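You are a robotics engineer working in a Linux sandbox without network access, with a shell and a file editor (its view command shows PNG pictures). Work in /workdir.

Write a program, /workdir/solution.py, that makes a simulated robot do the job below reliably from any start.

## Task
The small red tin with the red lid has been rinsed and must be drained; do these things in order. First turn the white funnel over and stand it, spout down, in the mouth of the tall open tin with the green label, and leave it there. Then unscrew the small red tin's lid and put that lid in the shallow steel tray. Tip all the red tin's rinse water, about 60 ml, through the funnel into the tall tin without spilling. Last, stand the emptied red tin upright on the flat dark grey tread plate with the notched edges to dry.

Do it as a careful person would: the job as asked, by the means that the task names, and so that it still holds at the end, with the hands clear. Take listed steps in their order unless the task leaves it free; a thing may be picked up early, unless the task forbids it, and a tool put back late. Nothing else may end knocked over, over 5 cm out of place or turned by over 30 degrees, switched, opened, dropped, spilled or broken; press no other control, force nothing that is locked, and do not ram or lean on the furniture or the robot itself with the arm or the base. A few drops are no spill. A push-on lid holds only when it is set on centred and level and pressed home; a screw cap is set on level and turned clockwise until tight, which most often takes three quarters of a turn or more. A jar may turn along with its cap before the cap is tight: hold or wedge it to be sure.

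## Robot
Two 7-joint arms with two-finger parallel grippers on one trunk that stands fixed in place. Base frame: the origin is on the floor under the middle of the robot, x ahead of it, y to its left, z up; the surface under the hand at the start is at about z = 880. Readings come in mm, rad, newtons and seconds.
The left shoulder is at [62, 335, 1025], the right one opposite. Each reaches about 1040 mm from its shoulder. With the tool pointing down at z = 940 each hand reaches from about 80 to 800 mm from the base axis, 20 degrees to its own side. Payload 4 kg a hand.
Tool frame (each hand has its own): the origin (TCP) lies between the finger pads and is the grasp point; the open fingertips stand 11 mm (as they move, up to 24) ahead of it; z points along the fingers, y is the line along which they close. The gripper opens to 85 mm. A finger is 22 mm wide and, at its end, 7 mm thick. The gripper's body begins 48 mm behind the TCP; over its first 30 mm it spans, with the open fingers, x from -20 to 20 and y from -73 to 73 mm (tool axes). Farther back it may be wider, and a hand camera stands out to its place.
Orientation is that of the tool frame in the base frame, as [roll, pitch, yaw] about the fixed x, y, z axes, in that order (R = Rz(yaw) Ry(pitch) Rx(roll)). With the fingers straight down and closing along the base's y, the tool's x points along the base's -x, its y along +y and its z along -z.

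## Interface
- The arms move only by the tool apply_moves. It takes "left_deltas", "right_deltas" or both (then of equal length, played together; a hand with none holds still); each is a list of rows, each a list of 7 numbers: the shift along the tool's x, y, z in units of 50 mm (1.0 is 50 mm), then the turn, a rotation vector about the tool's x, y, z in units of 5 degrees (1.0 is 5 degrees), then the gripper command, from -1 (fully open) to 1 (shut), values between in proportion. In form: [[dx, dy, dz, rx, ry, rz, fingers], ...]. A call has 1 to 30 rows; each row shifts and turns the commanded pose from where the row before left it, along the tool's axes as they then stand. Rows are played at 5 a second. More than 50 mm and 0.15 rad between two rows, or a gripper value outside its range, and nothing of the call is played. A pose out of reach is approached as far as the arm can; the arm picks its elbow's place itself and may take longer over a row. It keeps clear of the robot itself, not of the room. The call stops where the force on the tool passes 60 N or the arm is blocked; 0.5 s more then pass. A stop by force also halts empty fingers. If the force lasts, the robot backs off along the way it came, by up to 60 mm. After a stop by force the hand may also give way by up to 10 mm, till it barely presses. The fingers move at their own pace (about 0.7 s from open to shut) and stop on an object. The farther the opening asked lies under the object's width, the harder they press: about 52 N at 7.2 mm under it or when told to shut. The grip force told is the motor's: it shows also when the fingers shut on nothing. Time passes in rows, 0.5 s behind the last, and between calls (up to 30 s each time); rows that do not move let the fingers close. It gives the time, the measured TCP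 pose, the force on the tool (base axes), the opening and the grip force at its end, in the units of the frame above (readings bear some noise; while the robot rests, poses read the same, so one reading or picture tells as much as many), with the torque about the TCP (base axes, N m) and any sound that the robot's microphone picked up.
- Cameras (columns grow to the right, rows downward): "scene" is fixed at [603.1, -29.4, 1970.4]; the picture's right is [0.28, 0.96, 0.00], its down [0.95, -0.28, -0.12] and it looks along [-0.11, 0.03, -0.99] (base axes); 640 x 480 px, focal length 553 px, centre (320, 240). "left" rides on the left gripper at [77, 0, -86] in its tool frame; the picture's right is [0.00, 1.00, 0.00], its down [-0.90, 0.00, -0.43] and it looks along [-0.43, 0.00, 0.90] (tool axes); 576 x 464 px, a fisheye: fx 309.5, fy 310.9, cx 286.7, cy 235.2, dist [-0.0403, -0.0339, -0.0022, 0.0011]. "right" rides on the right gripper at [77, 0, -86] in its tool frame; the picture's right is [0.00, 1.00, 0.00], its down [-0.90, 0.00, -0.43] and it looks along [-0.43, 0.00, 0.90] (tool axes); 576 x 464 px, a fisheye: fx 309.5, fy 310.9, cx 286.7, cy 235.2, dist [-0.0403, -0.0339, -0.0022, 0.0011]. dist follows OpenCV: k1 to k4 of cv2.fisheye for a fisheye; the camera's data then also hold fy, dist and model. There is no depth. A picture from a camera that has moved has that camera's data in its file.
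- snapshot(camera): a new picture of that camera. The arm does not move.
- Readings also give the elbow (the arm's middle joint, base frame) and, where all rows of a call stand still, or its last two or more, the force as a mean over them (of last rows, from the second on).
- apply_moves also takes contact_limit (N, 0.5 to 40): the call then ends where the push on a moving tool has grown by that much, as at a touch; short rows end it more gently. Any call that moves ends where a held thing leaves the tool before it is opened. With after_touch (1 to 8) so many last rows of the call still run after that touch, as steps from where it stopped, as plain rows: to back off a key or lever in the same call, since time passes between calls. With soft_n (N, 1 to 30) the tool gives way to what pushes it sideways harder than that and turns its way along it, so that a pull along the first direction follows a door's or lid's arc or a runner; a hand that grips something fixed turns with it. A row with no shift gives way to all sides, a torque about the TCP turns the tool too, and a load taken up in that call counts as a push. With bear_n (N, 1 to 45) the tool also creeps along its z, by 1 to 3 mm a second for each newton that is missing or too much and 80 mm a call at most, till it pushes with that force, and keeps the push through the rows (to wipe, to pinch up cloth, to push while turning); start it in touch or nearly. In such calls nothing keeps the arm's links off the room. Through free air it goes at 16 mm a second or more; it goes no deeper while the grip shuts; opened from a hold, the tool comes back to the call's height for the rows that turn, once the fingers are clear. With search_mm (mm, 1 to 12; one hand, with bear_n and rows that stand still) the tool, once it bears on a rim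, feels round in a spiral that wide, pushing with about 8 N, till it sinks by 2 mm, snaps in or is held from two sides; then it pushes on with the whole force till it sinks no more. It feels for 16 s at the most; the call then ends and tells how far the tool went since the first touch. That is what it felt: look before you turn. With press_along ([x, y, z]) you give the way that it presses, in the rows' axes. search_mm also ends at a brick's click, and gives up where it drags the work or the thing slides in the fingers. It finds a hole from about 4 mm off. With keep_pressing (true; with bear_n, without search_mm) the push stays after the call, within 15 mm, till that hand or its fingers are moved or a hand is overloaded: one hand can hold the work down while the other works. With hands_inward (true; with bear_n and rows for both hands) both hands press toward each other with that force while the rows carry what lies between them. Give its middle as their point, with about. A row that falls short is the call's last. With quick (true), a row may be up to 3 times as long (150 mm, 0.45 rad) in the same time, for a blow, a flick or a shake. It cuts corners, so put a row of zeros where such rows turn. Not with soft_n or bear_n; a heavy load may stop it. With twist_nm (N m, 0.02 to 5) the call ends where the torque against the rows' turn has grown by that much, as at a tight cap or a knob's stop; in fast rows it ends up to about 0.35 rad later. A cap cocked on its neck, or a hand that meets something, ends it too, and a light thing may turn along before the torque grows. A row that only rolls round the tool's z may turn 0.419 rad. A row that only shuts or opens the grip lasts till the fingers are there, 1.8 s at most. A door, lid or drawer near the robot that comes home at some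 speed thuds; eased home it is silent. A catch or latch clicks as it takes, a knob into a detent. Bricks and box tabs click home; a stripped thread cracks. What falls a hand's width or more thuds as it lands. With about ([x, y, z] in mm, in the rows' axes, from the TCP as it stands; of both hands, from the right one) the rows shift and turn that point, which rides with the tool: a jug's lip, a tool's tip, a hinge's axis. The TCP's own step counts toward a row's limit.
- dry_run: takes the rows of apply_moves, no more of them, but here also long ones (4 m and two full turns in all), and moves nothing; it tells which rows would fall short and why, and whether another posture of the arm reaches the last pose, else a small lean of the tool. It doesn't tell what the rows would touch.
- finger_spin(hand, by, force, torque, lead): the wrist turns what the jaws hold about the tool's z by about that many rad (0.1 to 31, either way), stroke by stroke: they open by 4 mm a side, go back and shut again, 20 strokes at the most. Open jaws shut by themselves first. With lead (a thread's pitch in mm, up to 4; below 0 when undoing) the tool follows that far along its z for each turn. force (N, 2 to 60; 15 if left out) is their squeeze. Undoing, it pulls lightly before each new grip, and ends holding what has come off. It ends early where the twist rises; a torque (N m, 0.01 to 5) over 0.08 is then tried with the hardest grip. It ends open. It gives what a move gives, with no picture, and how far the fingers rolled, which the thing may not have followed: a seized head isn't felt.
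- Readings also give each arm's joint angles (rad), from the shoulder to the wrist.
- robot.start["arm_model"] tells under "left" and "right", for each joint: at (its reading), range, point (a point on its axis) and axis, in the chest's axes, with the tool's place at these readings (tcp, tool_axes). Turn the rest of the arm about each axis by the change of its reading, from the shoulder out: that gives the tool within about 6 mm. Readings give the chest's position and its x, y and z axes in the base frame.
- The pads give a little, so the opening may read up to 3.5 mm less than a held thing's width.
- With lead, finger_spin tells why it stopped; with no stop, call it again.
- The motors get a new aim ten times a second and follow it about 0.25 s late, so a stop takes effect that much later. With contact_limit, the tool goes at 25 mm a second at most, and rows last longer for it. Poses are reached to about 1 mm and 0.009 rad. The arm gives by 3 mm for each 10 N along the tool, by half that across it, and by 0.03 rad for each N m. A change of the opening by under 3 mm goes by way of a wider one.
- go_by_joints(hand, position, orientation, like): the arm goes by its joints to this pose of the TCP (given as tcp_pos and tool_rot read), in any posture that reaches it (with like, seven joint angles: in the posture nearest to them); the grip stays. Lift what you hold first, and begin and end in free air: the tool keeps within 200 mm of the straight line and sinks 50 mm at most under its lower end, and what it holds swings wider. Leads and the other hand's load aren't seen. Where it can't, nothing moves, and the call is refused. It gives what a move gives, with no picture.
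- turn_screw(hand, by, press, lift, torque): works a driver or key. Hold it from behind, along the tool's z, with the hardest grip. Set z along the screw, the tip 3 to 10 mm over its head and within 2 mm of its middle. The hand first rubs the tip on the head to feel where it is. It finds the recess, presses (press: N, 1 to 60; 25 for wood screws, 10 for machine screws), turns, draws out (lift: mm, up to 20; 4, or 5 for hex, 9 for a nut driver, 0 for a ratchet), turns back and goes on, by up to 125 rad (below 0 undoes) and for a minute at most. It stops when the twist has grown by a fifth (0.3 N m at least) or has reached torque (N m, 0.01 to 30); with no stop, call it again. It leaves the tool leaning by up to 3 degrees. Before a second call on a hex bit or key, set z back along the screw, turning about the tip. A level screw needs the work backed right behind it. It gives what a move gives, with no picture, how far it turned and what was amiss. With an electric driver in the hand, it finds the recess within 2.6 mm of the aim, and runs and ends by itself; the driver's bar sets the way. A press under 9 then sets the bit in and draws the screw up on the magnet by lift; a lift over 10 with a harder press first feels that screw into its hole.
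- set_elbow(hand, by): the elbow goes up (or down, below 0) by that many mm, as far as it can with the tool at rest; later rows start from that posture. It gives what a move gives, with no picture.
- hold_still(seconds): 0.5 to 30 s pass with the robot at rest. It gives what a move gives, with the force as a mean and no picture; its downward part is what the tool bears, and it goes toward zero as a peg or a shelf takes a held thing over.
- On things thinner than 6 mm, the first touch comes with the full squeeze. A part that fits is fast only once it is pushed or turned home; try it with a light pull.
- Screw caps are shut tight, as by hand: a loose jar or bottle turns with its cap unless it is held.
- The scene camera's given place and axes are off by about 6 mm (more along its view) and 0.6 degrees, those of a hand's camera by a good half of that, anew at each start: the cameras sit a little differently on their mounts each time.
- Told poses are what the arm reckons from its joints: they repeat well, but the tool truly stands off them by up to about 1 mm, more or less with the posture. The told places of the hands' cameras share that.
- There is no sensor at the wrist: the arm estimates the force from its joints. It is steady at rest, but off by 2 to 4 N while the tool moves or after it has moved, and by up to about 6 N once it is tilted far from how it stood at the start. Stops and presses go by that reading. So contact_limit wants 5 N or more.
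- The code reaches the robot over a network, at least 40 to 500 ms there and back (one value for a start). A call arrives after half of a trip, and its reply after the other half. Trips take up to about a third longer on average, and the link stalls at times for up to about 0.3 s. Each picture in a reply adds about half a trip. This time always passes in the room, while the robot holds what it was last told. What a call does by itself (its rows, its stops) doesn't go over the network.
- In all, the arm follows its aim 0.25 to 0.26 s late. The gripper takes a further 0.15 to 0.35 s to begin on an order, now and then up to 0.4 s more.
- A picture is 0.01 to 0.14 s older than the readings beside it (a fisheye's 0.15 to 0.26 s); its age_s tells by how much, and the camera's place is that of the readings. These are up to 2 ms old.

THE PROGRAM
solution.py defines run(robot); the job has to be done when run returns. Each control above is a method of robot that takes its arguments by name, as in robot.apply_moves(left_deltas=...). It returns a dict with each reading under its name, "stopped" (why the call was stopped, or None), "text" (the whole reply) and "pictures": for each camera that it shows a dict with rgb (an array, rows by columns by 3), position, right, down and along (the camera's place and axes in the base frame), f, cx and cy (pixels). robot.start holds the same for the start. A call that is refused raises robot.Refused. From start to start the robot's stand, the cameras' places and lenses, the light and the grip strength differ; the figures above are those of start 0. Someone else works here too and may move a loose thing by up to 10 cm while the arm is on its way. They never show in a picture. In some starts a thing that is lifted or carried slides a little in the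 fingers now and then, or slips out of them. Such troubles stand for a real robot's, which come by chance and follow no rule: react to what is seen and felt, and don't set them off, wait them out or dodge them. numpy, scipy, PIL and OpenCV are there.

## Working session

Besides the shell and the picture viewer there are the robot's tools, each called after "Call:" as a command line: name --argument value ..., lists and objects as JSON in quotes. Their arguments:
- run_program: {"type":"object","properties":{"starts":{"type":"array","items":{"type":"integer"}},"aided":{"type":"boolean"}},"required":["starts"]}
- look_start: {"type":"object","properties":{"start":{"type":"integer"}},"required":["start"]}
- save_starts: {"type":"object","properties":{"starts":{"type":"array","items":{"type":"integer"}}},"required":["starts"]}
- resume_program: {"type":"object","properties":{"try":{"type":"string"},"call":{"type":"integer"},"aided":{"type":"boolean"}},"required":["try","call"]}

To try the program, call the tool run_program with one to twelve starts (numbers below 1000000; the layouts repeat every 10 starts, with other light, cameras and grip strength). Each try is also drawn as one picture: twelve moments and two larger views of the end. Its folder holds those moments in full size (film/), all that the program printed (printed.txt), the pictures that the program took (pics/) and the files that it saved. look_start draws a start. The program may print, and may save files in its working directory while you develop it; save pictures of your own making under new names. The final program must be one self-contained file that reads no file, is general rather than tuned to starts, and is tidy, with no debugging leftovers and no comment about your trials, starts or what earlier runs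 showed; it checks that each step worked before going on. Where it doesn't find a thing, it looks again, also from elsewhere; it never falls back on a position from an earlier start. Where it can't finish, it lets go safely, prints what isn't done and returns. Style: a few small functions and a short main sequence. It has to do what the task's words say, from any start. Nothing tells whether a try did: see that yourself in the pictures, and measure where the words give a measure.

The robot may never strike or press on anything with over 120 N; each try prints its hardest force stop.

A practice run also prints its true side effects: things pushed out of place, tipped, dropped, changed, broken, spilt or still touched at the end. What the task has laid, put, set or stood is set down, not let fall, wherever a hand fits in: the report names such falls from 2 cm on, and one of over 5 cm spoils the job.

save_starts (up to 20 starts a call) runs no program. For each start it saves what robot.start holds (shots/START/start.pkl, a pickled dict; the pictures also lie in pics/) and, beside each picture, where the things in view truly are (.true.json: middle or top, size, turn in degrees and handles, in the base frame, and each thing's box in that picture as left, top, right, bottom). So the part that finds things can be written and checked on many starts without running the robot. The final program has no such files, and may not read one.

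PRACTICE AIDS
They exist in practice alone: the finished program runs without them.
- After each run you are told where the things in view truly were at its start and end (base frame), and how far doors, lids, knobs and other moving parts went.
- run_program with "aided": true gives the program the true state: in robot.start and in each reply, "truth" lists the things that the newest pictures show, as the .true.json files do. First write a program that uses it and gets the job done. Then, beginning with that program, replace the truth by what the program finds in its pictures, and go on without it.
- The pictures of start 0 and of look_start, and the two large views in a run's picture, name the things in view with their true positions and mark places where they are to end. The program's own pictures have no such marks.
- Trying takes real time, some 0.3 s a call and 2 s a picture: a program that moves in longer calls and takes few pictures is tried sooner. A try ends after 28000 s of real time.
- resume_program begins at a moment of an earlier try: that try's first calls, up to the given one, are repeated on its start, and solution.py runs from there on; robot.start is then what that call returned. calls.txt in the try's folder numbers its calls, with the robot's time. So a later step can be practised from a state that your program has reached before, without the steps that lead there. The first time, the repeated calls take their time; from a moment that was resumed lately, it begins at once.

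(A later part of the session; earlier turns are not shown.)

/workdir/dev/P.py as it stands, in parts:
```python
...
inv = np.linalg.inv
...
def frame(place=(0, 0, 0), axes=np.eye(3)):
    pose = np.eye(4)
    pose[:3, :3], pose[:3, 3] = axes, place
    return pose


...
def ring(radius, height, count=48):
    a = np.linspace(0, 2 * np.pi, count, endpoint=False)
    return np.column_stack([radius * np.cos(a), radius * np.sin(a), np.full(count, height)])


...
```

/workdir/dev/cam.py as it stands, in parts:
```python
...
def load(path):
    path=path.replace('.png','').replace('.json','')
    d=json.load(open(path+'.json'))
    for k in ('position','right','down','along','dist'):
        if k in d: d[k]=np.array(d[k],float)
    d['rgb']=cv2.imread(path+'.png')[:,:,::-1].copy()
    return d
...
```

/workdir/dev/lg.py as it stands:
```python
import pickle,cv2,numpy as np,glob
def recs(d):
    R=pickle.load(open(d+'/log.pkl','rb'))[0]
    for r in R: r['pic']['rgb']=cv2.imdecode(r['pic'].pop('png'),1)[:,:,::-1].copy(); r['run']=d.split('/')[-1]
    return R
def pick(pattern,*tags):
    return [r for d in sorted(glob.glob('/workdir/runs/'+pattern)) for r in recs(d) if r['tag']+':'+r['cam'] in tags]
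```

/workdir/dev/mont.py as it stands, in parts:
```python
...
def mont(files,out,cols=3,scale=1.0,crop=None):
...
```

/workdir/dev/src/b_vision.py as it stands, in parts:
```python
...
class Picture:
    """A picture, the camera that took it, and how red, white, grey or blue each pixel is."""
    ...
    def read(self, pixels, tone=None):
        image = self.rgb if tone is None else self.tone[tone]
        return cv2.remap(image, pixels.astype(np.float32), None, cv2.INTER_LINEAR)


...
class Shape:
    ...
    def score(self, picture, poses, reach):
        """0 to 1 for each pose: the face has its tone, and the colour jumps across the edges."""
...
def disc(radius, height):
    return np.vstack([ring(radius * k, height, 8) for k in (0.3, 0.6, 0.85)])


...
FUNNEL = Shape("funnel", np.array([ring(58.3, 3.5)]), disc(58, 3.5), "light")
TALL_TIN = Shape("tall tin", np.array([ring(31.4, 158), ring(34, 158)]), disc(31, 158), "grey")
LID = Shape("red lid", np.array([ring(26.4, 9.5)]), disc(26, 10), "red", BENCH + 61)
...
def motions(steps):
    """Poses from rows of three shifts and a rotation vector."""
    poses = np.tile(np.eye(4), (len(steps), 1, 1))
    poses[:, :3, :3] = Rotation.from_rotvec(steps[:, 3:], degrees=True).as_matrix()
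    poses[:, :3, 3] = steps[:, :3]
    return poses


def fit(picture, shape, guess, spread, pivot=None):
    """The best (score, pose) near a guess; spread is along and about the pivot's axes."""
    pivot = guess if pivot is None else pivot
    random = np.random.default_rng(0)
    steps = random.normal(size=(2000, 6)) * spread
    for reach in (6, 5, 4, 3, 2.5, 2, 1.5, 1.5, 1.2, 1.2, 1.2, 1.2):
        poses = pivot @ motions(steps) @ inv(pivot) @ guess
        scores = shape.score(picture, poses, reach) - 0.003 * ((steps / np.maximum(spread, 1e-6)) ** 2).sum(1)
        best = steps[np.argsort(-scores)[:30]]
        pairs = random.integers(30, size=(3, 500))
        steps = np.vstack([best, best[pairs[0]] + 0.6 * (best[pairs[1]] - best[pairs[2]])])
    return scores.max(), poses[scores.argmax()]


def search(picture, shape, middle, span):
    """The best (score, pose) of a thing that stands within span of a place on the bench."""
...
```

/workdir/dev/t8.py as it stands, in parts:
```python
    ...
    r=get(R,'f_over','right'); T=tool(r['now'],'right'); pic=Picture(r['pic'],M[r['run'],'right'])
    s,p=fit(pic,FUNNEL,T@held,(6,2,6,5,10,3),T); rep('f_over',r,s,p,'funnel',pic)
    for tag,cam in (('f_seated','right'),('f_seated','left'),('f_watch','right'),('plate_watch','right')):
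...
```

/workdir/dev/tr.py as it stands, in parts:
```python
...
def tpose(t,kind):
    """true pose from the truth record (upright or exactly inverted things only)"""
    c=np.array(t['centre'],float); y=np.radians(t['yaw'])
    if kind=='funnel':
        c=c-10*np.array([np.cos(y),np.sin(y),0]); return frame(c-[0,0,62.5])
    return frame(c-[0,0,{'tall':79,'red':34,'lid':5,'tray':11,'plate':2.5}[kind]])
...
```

View /tmp/a.png

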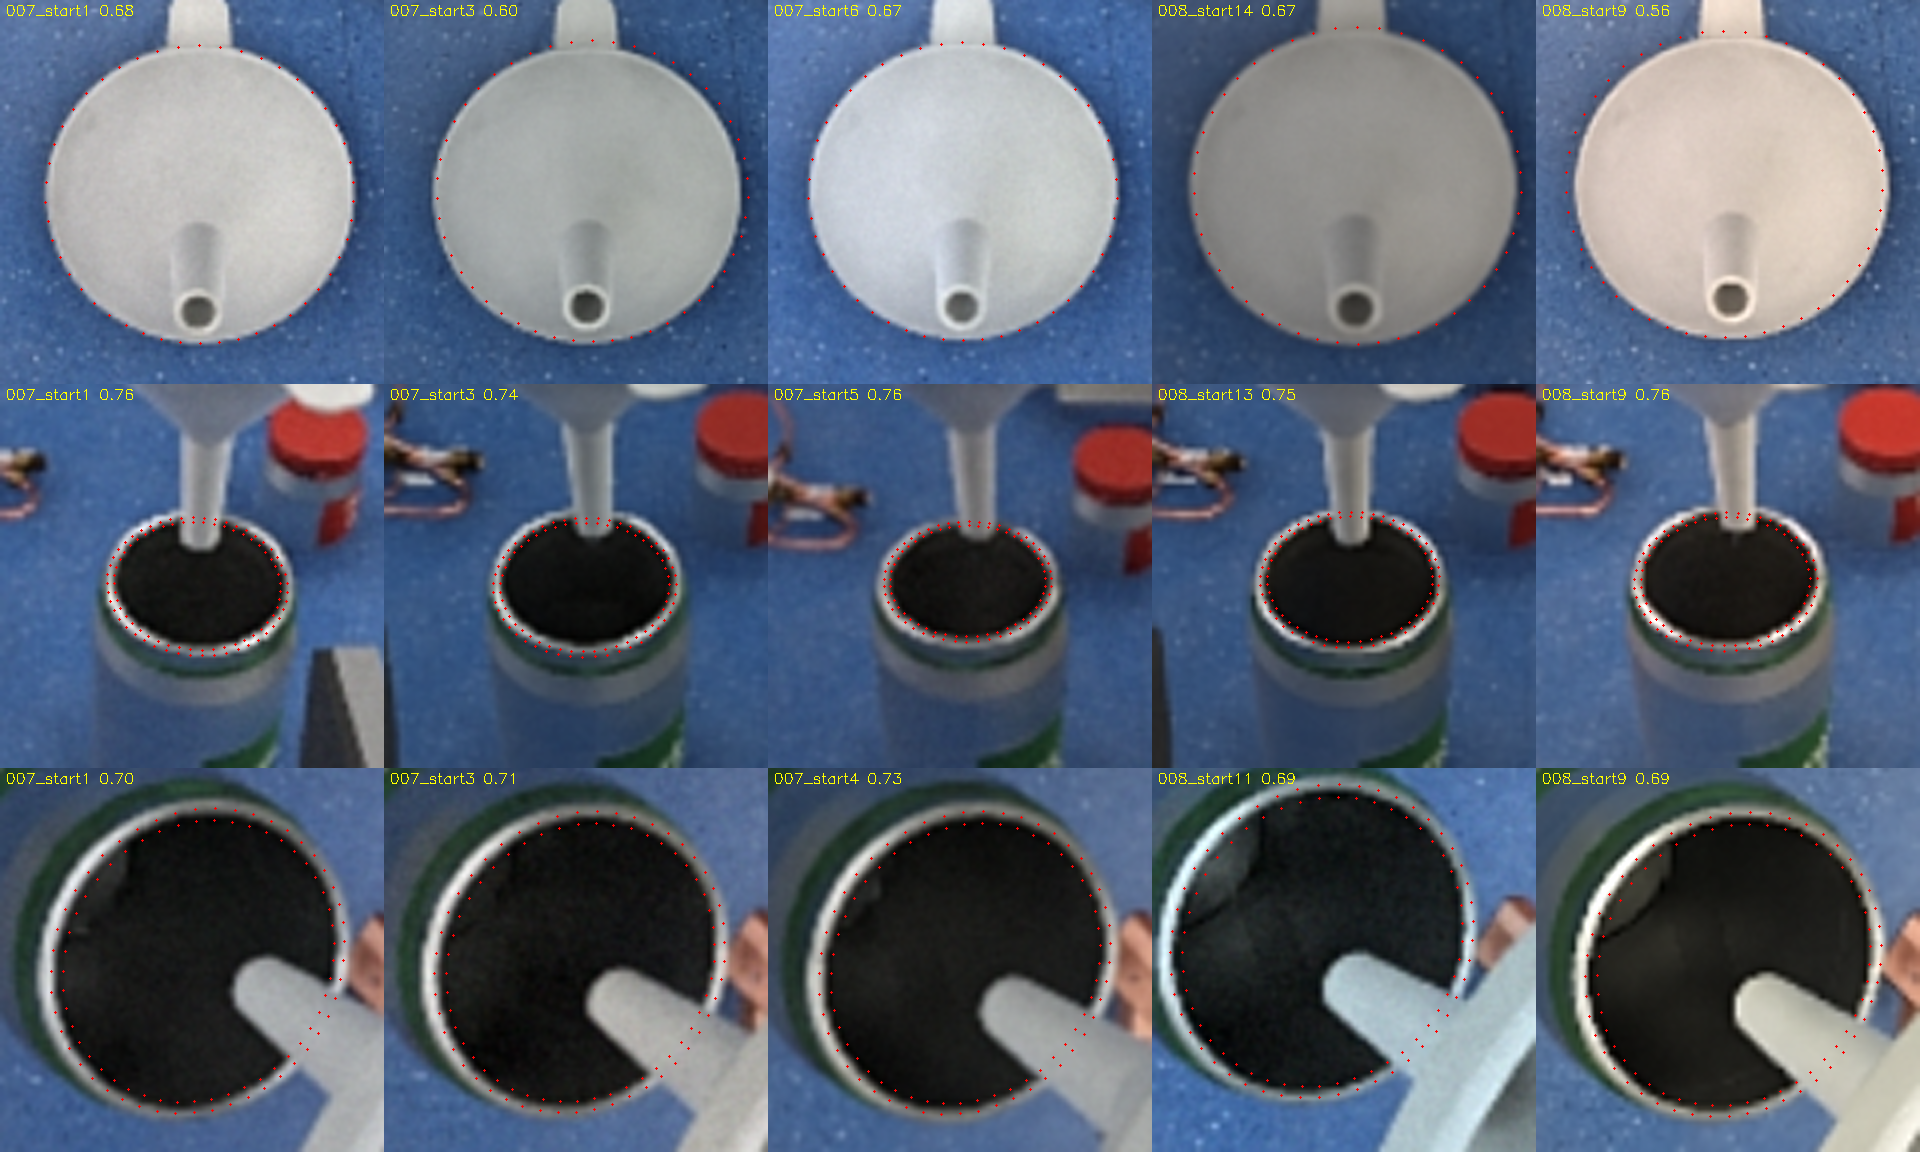

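```bash
cd /workdir/dev; python - <<'E'
s=open('src/b_vision.py').read()
s=s.replace("ring(31.4, 158), ring(34, 158)]), disc(31, 158)","ring(31.5, 158)]), disc(31, 158)")
a=s.index('    steps = random.normal(size=(2000'); b=s.index('    return scores.max()')
s=s[:a]+'''    steps = random.normal(size=(2000, 6))
    for reach in np.geomspace(6, 1.2, 10).tolist() + [1.2] * 4:
        poses = pivot @ motions(steps * spread) @ inv(pivot) @ guess
        scores = shape.score(picture, poses, reach) - 0.002 * (steps ** 2).sum(1)
        best = steps[np.argsort(-scores)[:30]]
        a, b, c = best[random.integers(30, size=(3, 500))]
        jitter = random.normal(size=(500, 6)) * np.geomspace(0.005, 0.6, 500)[:, None]
        steps = np.vstack([best, a + 0.6 * (b - c) + jitter])
'''+s[b:]
open('src/b_vision.py','w').write(s)
E
cat src/a_geometry.py src/b_vision.py > P.py; python t2.py; sed -i 's/(6,2,6,5,10,3)/(6,1,6,2,10,1)/' t8.py; python t8.py | head -44
```

```text
f_hover left funnel mean [-0.7  1.1  0.8  0.2] sd [1.3 1.3 1.2 0.4] d [2.3 1.1 3.6 1.8 1.2 0.5 2.4 2.3 1.9 2.8 2.7 1.4 0.6 1.1] S 0.73 0.77
f_mid left funnel mean [-0.4  0.8  1.2  0.3] sd [1.2 3.3 1.  0.7] d [ 2.4  0.2  0.5  3.6  1.9  1.   0.8  1.9 11.6  3.1  1.7  3.1  2.5  1.8  0.4  0.2] S 0.71 0.77
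f_low left funnel mean [-0.4  1.7  1.7  0.5] sd [1.4 1.2 1.  0.6] d [2.6 0.4 4.2 2.4 0.7 1.  2.5 2.9 2.2 2.9 2.5 2.2 0.3 0.4] S 0.71 0.75
f_over left tall mean [-0.4 -3.5 -4.7 -1.2] sd [1.4 2.5 2.1 0.7] d [2.1 6.2 3.9 1.2 6.6 3.8 3.6 1.9 3.5 1.7 8.7 3.6 6.7 3.6] S 0.80 0.85
f_over right tall mean [-0.5  0.3  1.4  0.6] sd [2.3 1.2 1.5 0.9] d [1.4 1.3 0.8 0.8 1.2 1.3 0.2 9.6 0.3 1.  1.3 0.4 2.6 1.3] S 0.79 0.83
r_hover right lid mean [-0.5 -0.1  0.4  0.1] sd [0.7 1.1 1.2 0.7] d [1.1 1.1 0.6 0.8 2.3 0.8 0.7 0.9 1.1 2.2 3.3 1.2 0.3] S 0.70 0.74
r_above left lid mean [-0.7 -2.1 -0.8 -0.5] sd [1.4 1.3 0.7 0.5] d [3.2 2.6 3.  0.7 2.9 2.2 2.  1.6 1.  3.3 0.9 3.3 3. ] S 0.69 0.73
r_low left lid mean [-0.9 -1.9 -0.4 -0.3] sd [1.2 1.2 0.6 1.1] d [3.2 2.4 2.9 0.9 2.8 2.  1.6 1.  1.5 2.9 0.7 3.3 2.2] S 0.69 0.73
r_held left lid mean [-1.1 -1.7 -0.4 -0.7] sd [1.4 1.2 0.6 1.2] d [3.7 2.5 2.6 1.2 2.3 1.9 1.4 1.2 1.9 2.6 0.9 2.8 2.5] S 0.70 0.74
r_over right lid mean [-0.8 -0.2  2.   0.8] sd [0.8 0.8 0.9 0.4] d [1.6 1.2 0.8 0.3 2.  1.3 1.  0.6 1.3 2.1 2.3 0.9 0.5] S 0.73 0.77
r_lid right lid mean [-0.8  0.4  0.4  0.1] sd [0.8 0.6 0.8 0.6] d [2.2 1.3 0.8 1.  1.7 1.9 0.9 0.2 0.5 2.2 1.6 0.8 1.2] S 0.68 0.73
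r_open left red mean [-0.7 -1.5 -0.2 -0.1] sd [1.5 1.4 0.5 1.3] d [3.6 2.8 2.6 0.9 2.9 1.3 2.3 1.4 0.8 3.3 0.8 3.5 2.5] S 0.73 0.77
lid_off right red mean [ 0.3 -0.8  0.8  0.4] sd [0.9 0.9 1.  0.5] d [0.5 1.3 1.4 0.9 2.  0.3 2.5 1.6 1.2 2.2 1.1 1.7 1.1] S 0.73 0.80
tray_high right tray mean [-0.2 -0.3  0.7  0.1] sd [1.  0.9 1.  0.3] d [1.  0.5 1.6 1.2 2.  1.  2.1 1.3 1.8 1.3 0.7 1.4 1.3] S 0.74 0.78
tray_over right tray mean [-0.9 -0.2 -2.7 -1.2] sd [0.8 0.8 3.7 1.4] d [0.9 2.1 1.  0.7 1.7 1.2 0.6 1.1 0.9 3.1 0.9 1.7 0.9] S 0.65 0.72
plate_watch right plate mean [ 0.3 -1.1 -1.8 -0.3] sd [1.1 1.2 1.6 0.3] d [0.1 1.5 1.4 1.4 2.1 1.6 2.8 2.2 1.1 1.6 3.5 2.5] S 0.65 0.70
f_lifted 
  S [0.67 0.67 0.67 0.67 0.67 0.67 0.66 0.65 0.66 0.67 0.65 0.62 0.67 0.65] 
  ax [-2. -3.  1. -1. -2. -2. -1. -1. -1.  0. -2. -2. -1. -2.] lat [ 3.  1.  3.  3. -0.  1.  3.  3.  1.  3.  1.  3.  2.  2.] 
  tilt [1. 2. 1. 1. 0. 1. 1. 1. 1. 0. 1. 2. 2. 3.]
f_offer 
  S [0.65 0.61 0.66 0.64 0.63 0.65 0.6  0.62 0.61 0.63 0.61 0.6  0.63 0.63] 
  ax [-2.  0.  2. -2.  0.  1. -1. -2. -2.  0. -0. -1.  1. -0.] lat [2. 1. 2. 1. 2. 1. 3. 1. 0. 2. 1. 1. 2. 3.] 
  tilt [ 1. -0. -0.  1.  0.  0.  2. -1. -1.  1.  1.  1.  1.  2.]
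f_pre 
  S [0.59 0.65 0.63 0.63 0.66 0.61 0.63 0.58 0.63 0.6  0.61 0.6  0.67 0.65] 
  ax [-5. -4. -3. -3. -2. -4. -3. -1. -4. -2. -4. -4. -3. -1.] lat [ 5.  4.  4.  4.  4.  6.  3. -3.  5.  5.  5.  6.  4.  3.] 
  tilt [-2.  1.  1.  1.  2. -1.  2. -1.  1.  2.  2.  2.  1.  1.]
f_in 
  S [0.57 0.57 0.56 0.59 0.58 0.59 0.55 0.59 0.6  0.56 0.56 0.56 0.55 0.56] 
  ax [-2.  1.  2. -2.  1. -0.  2.  2. -2. -1. -1. -1.  1.  0.] lat [ 3.  4.  3.  5.  5.  4.  3. -2.  5.  5.  7.  5.  4.  4.] 
  tilt [ 1. -1. -2.  2. -1.  2. -1.  2.  2.  1. -0.  2. -2. -2.]
f_taken 
  S [0.55 0.58 0.59 0.56 0.59 0.56 0.54 0.56 0.57 0.55 0.55 0.54 0.57 0.56] 
  ax [-4.  2. -1.  2. -0.  2.  3.  3. -2.  3.  3.  3.  0.  2.] lat [ 7.  4.  6.  5.  8.  5.  3. -3.  9.  3.  6.  5.  6.  3.] 
  tilt [-1. -1.  0.  0.  1. -1. -1. -0. -0. -1.  0. -1. -0. -2.]
f_over 
  S [0.55 0.59 0.57 0.6  0.59 0.56 0.59 0.52 0.59 0.56 0.6  0.5  0.57 0.54] 
  ax [-1.  4. -0.  3.  5.  1.  3.  7. -3.  1.  2. -0. -3.  1.] lat [ 8.  1.  7. 10.  8.  5.  8. -1. 11.  4. 11.  7. 10.  7.] 
  tilt [ 0. -2.  0. -3. -3. -2. -2. -2.  0. -2. -4. -2.  0. -2.]
f_seatedright 
  S [0.67 0.71 0.67 0.64 0.65 0.64 0.69 0.67 0.62 0.64 0.63 0.63 0.68 0.69] 
  ax [ 0. -1.  0. -1.  0. -1.  1.  2. -1.  0. -2. -0. -0.  1.] lat [ 1.  2.  1.  3.  3.  3.  2. -3.  3.  2.  2.  3.  3.  2.] 
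  tilt [-2.  0.  2.  3.  2.  2.  1.  0.  2. -1.  3. -1.  2.  2.]
f_seatedleft 
  S [0.75 0.73 0.74 0.75 0.72 0.74 0.73 0.73 0.73 0.75 0.72 0.7  0.73 0.74] 
  ax [3. 3. 2. 2. 3. 2. 2. 1. 4. 2. 3. 3. 3. 3.] lat [-1.  1.  1.  0.  0.  2.  2.  1. -1.  2.  3.  1.  3.  4.] 
  tilt [-1.  0.  0. -0. -1.  1. -0. -1.  0.  0. -1. -1.  0.  1.]
f_watchright 
  S [0.75 0.78 0.75 0.74 0.77 0.75 0.74 0.76 0.75 0.74 0.73 0.76 0.75] 
  ax [1. 0. 2. 1. 1. 1. 5. 1. 3. 2. 2. 1. 1.] lat [-3. -1. -3. -2. -0. -3. -5.  0. -3. -2. -1.  1. -3.] 
  tilt [-3.  1.  0.  1.  1. -0. -1.  2. -2. -0. -2.  2. -0.]
plate_watchright 
  S [0.64 0.66 0.64 0.66 0.66 0.65 0.63 0.64 0.64 0.62 0.67] 
  ax [-0. -2. -1. -1.  2. -3. -1.  0.  1. -1.  1.] lat [-4. -3. -2. -3. -3. -1.  0. -1. -3. -1. -3.] 
  tilt [-3.  0.  0.  1. -2.  1. -3. -0. -2.  0. -1.]
r_open 
  S [0.77 0.76 0.78 0.77 0.74 0.76 0.76 0.74 0.77 0.73 0.74 0.76 0.76] 
  ax [ 0.  1.  2.  0. -0.  1.  1.  1.  0. -0.  0.  1. -0.] lat [3. 2. 3. 0. 2. 2. 4. 1. 1. 3. 2. 3. 3.] 
  tilt [2. 2. 1. 1. 1. 1. 1. 1. 1. 0. 0. 0. 1.]
```

```bash
cd /workdir/dev; python - <<'E'
import pickle; from mont import mont
ims=pickle.load(open('/tmp/ims.pkl','rb'))
mont([ims[k][i][60:420,190:520] for k in ('f_pre','f_in','f_over') for i in (0,3,7,10)],'/tmp/a.png',4,1.45)
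E
```

```text
(no output)
```

View /tmp/a.png

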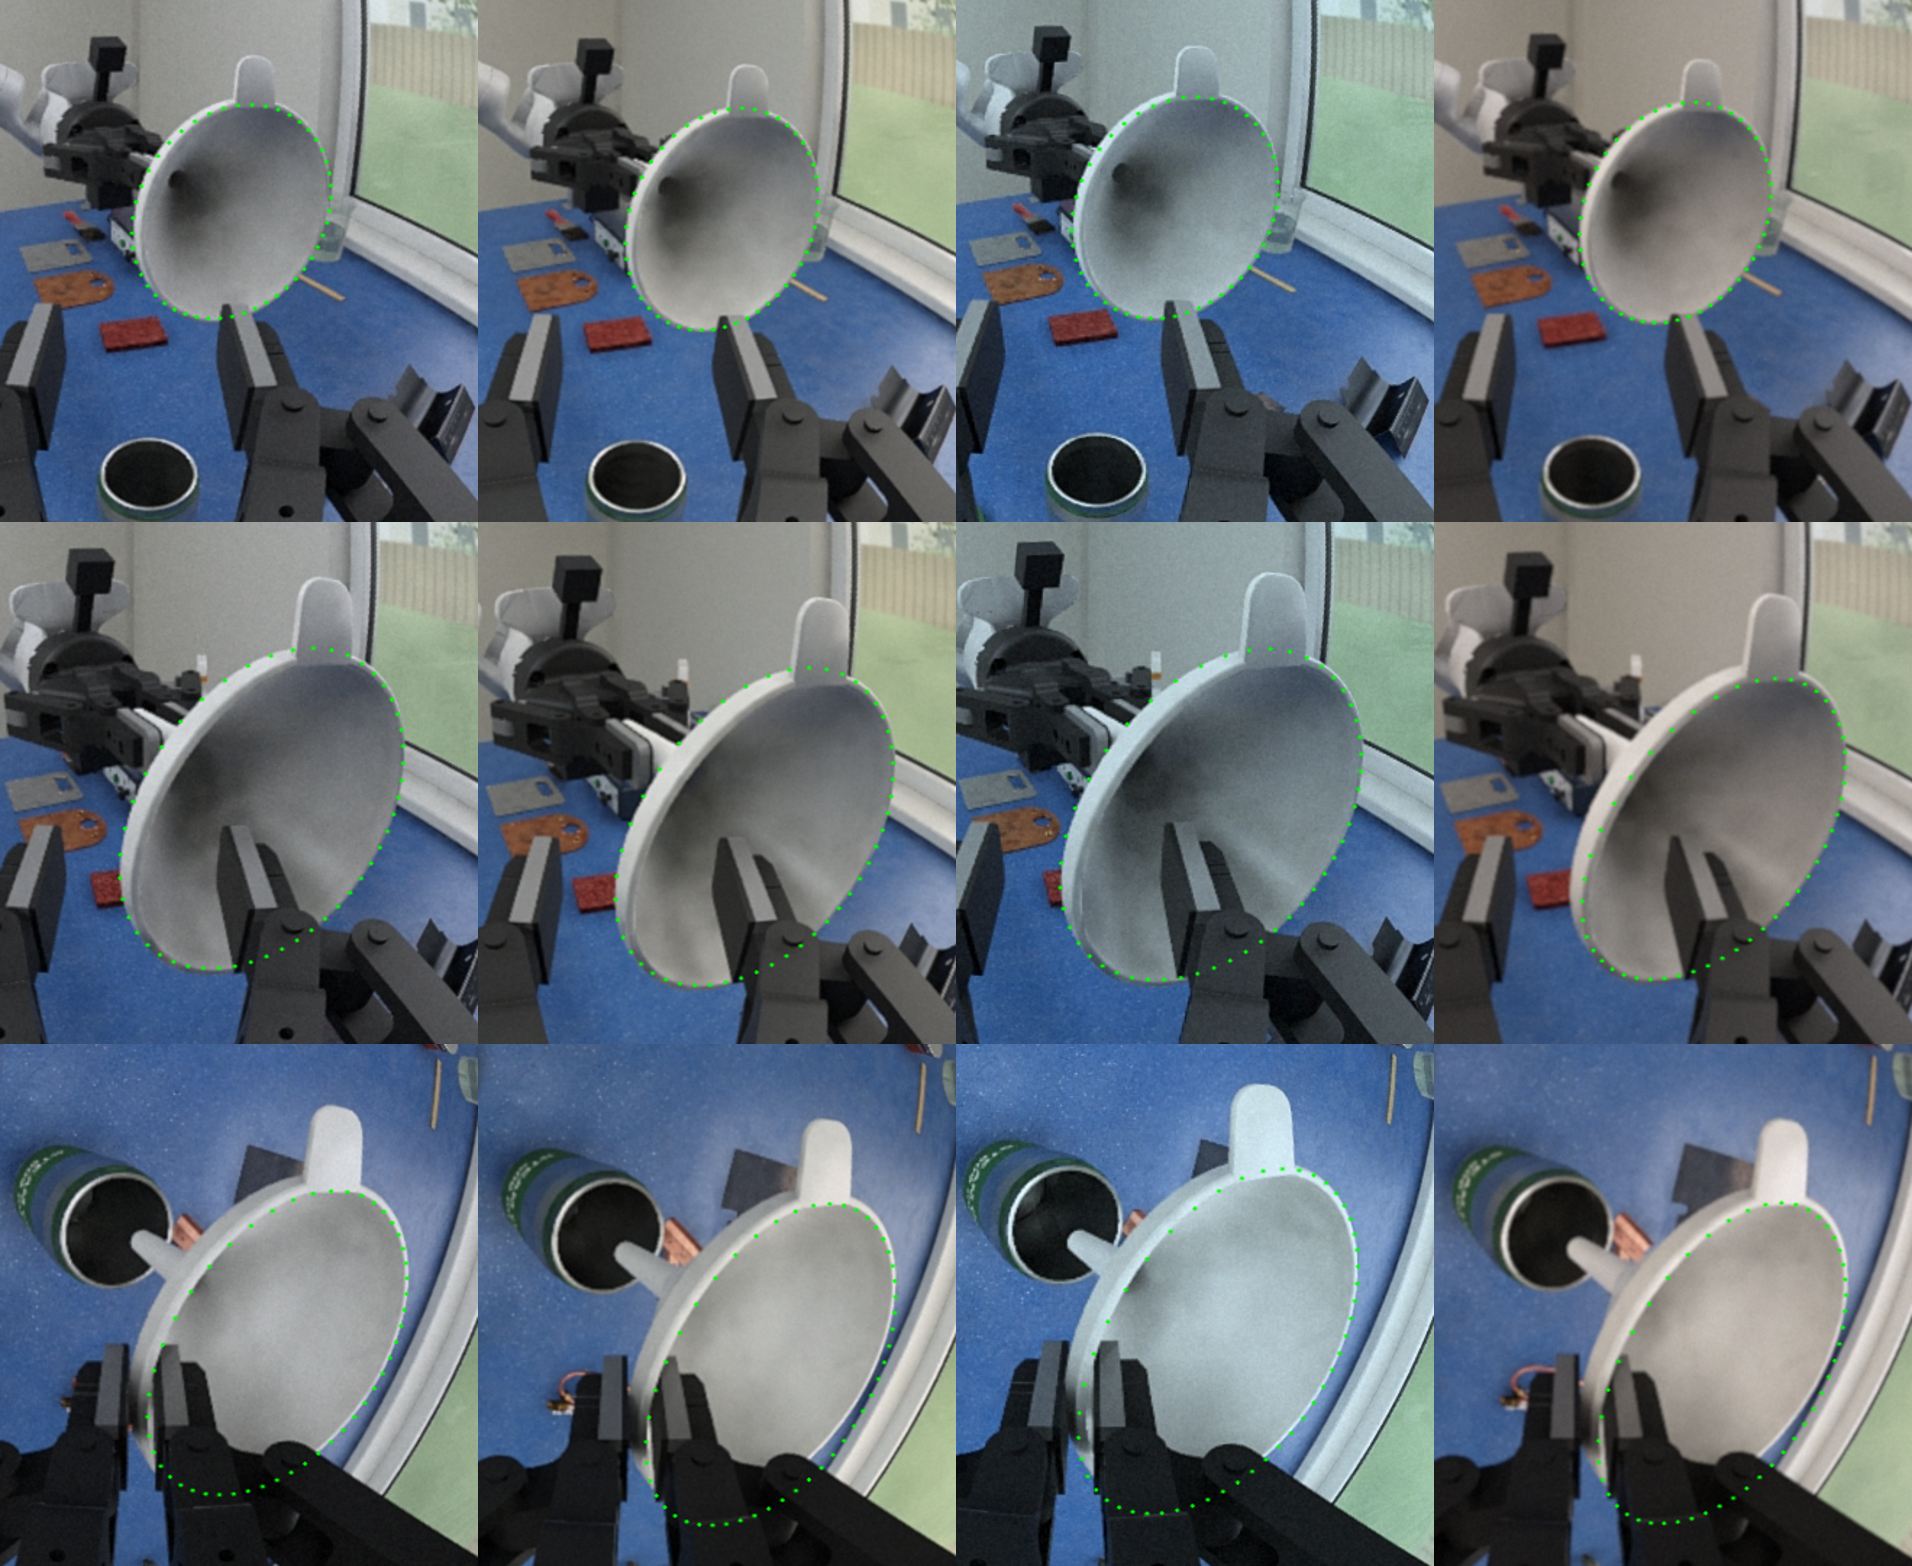

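```bash
cd /workdir/dev; cat > t9.py <<'E'
from lg import *; from tr import *; import pickle,time,cam,json,P,dataclasses
np.set_printoptions(linewidth=200,suppress=True)
NAMES={'funnel':'funnel','steam oil tin':'tall','tread plate':'plate','steel parts tray':'tray'}
def cands(pic,shape,mid,span):
    out=[]; f0=P.fit
    def f(*a):
        r=f0(*a); out.append(r); return r
    P.fit=f; P.search(pic,shape,mid,span); P.fit=f0; return out
res={}
for i in range(20):
    T={}
    for c in ('scene','left','right'):
        for t in json.load(open(f'/workdir/shots/{i}/pics/000_{c}.true.json'))['things']:
            k=NAMES.get(t['name']) or ('lid' if t['name']=='lid' and t['size'][0]<60 else None)
            if k: T[k]=t
    for c in ('scene','left','right'):
        pic=Picture(cam.load(f'/workdir/shots/{i}/pics/000_{c}'))
        for k in list(T)+['red']:
            C=cands(pic,SH[k],(600,0),450); tp=tpose(T[k],k) if k in T else frame((0,0,0))
            good=[s for s,p in C if gap(p,tp)<30]; bad=[(s,at(p)[:2].round()) for s,p in C if gap(p,tp)>=60]
            res.setdefault((c,k),[]).append((max(good or [0]),*max(bad or [(0,0)],key=lambda b:b[0])))
for k,v in res.items(): print(k,'\n  true ',np.round([x[0] for x in v],2),'\n  false',np.round([x[1] for x in v],2),max(v,key=lambda x:x[1])[2])
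E
time python t9.py
```

```text
('scene', 'funnel') 
  true  [0.79 0.78 0.8  0.78 0.76 0.76 0.79 0.77 0.8  0.76 0.81 0.76 0.8  0.8  0.77 0.76 0.73 0.77 0.77 0.75] 
  false [0.52 0.46 0.5  0.48 0.5  0.5  0.44 0.5  0.49 0.56 0.48 0.49 0.55 0.52 0.51 0.55 0.48 0.48 0.49 0.49] [ 453. -311.]
('scene', 'tall') 
  true  [0.79 0.88 0.77 0.78 0.76 0.75 0.81 0.76 0.82 0.83 0.78 0.74 0.81 0.   0.85 0.81 0.79 0.78 0.82 0.83] 
  false [0.51 0.68 0.58 0.45 0.48 0.47 0.47 0.45 0.63 0.41 0.48 0.49 0.45 0.46 0.49 0.53 0.42 0.51 0.51 0.48] [919. 434.]
('scene', 'plate') 
  true  [0.7  0.71 0.7  0.69 0.7  0.69 0.7  0.68 0.71 0.69 0.7  0.71 0.69 0.71 0.68 0.68 0.7  0.67 0.71 0.71] 
  false [0.49 0.56 0.63 0.5  0.41 0.5  0.61 0.32 0.65 0.6  0.48 0.56 0.62 0.67 0.6  0.56 0.64 0.59 0.47 0.45] [961.  33.]
('scene', 'lid') 
  true  [0.77 0.76 0.77 0.75 0.74 0.75 0.77 0.76 0.76 0.76 0.78 0.75 0.76 0.76 0.76 0.75 0.74 0.76 0.76 0.74] 
  false [0.57 0.58 0.58 0.54 0.53 0.53 0.58 0.54 0.59 0.58 0.59 0.56 0.59 0.58 0.56 0.57 0.5  0.54 0.51 0.52] [664. 381.]
('scene', 'tray') 
  true  [0.8  0.65 0.8  0.77 0.78 0.78 0.67 0.78 0.74 0.57 0.81 0.76 0.56 0.66 0.6  0.52 0.76 0.7  0.76] 
  false [0.45 0.46 0.52 0.45 0.41 0.43 0.47 0.41 0.47 0.46 0.43 0.41 0.45 0.52 0.45 0.5  0.45 0.42 0.62] [319. 154.]
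('scene', 'red') 
  true  [0 0 0 0 0 0 0 0 0 0 0 0 0 0 0 0 0 0 0 0] 
  false [0.58 0.58 0.56 0.6  0.58 0.59 0.57 0.58 0.6  0.56 0.56 0.62 0.65 0.6  0.55 0.54 0.61 0.53 0.6  0.61] [ 934. -108.]
('left', 'funnel') 
  true  [0.68 0.71 0.71 0.71 0.72 0.69 0.7  0.68 0.71 0.72 0.71 0.71 0.7  0.71 0.68 0.7  0.68 0.7  0.7  0.72] 
  false [0.48 0.51 0.49 0.51 0.49 0.47 0.51 0.44 0.55 0.5  0.49 0.46 0.48 0.5  0.42 0.48 0.5  0.48 0.45 0.48] [1060. -125.]
('left', 'tall') 
  true  [0.   0.   0.   0.   0.   0.   0.   0.84 0.   0.   0.   0.   0.   0.   0.   0.   0.   0.   0.   0.  ] 
  false [0.46 0.49 0.49 0.5  0.48 0.46 0.5  0.43 0.49 0.5  0.48 0.48 0.48 0.48 0.48 0.47 0.47 0.47 0.46 0.5 ] [ 392. -190.]
('left', 'plate') 
  true  [0.7  0.73 0.72 0.71 0.73 0.72 0.71 0.7  0.71 0.73 0.72 0.73 0.72 0.73 0.   0.72 0.7  0.73 0.72 0.  ] 
  false [0.63 0.59 0.58 0.47 0.51 0.65 0.53 0.51 0.54 0.48 0.48 0.66 0.45 0.59 0.6  0.5  0.51 0.56 0.51 0.49] [938.  21.]
('left', 'lid') 
  true  [0.74 0.76 0.75 0.75 0.76 0.75 0.74 0.73 0.75 0.76 0.74 0.75 0.75 0.77 0.72 0.75 0.73 0.76 0.76 0.77] 
  false [0.24 0.37 0.39 0.58 0.63 0.45 0.24 0.62 0.36 0.35 0.12 0.52 0.39 0.38 0.41 0.23 0.07 0.29 0.38 0.58] [563. 372.]
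('left', 'tray') 
  true  [0.69 0.72 0.69 0.72 0.73 0.69 0.68 0.67 0.69 0.74 0.7  0.7  0.71 0.69 0.   0.7  0.69 0.71 0.73] 
  false [0.51 0.53 0.51 0.48 0.44 0.5  0.5  0.5  0.63 0.47 0.54 0.53 0.42 0.57 0.49 0.35 0.49 0.47 0.6 ] [1022. -126.]
('left', 'red') 
  true  [0 0 0 0 0 0 0 0 0 0 0 0 0 0 0 0 0 0 0 0] 
  false [0.59 0.67 0.52 0.54 0.59 0.6  0.57 0.5  0.67 0.48 0.54 0.59 0.6  0.54 0.6  0.6  0.56 0.64 0.61 0.6 ] [ 647. -184.]
('right', 'funnel') 
  true  [0.66 0.69 0.68 0.65 0.65 0.66 0.68 0.67 0.66 0.68 0.62 0.65 0.69 0.64 0.66 0.64 0.66 0.72 0.69 0.65] 
  false [0.49 0.48 0.56 0.57 0.5  0.53 0.49 0.45 0.55 0.48 0.6  0.49 0.53 0.47 0.47 0.52 0.48 0.49 0.52 0.58] [148. 453.]
('right', 'tall') 
  true  [0.   0.56 0.   0.   0.57 0.   0.   0.   0.   0.   0.   0.   0.   0.   0.61 0.   0.   0.   0.   0.  ] 
  false [0.61 0.49 0.51 0.62 0.5  0.5  0.45 0.59 0.5  0.5  0.59 0.64 0.51 0.6  0.6  0.48 0.65 0.64 0.51 0.63] [528. 443.]
('right', 'plate') 
  true  [0.   0.   0.   0.53 0.   0.46 0.55 0.   0.49 0.   0.   0.   0.66 0.54 0.52 0.6  0.52 0.5  0.   0.51] 
  false [0.65 0.63 0.54 0.53 0.57 0.54 0.46 0.52 0.59 0.45 0.61 0.63 0.5  0.49 0.64 0.53 0.63 0.48 0.59 0.45] [988.  11.]
('right', 'lid') 
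  true  [0.71 0.71 0.72 0.7  0.72 0.71 0.71 0.69 0.71 0.72 0.69 0.71 0.7  0.69 0.69 0.7  0.7  0.73 0.72 0.7 ] 
  false [0.58 0.55 0.6  0.58 0.55 0.6  0.57 0.55 0.56 0.58 0.55 0.59 0.56 0.57 0.54 0.56 0.59 0.57 0.58 0.58] [636. 279.]
('right', 'tray') 
  true  [0.75 0.76 0.77 0.76 0.73 0.76 0.75 0.71 0.75 0.75 0.74 0.75 0.72 0.72 0.71 0.71 0.73 0.77 0.74] 
  false [0.39 0.52 0.49 0.52 0.4  0.58 0.39 0.48 0.59 0.42 0.41 0.54 0.59 0.49 0.5  0.44 0.55 0.54 0.41] [151. 429.]
('right', 'red') 
  true  [0 0 0 0 0 0 0 0 0 0 0 0 0 0 0 0 0 0 0 0] 
  false [0.46 0.56 0.74 0.56 0.57 0.7  0.45 0.44 0.74 0.43 0.56 0.63 0.61 0.58 0.43 0.66 0.58 0.46 0.55 0.55] [387. 446.]
real	1m58.752s
user	1m55.283s
sys	0m2.885s
```

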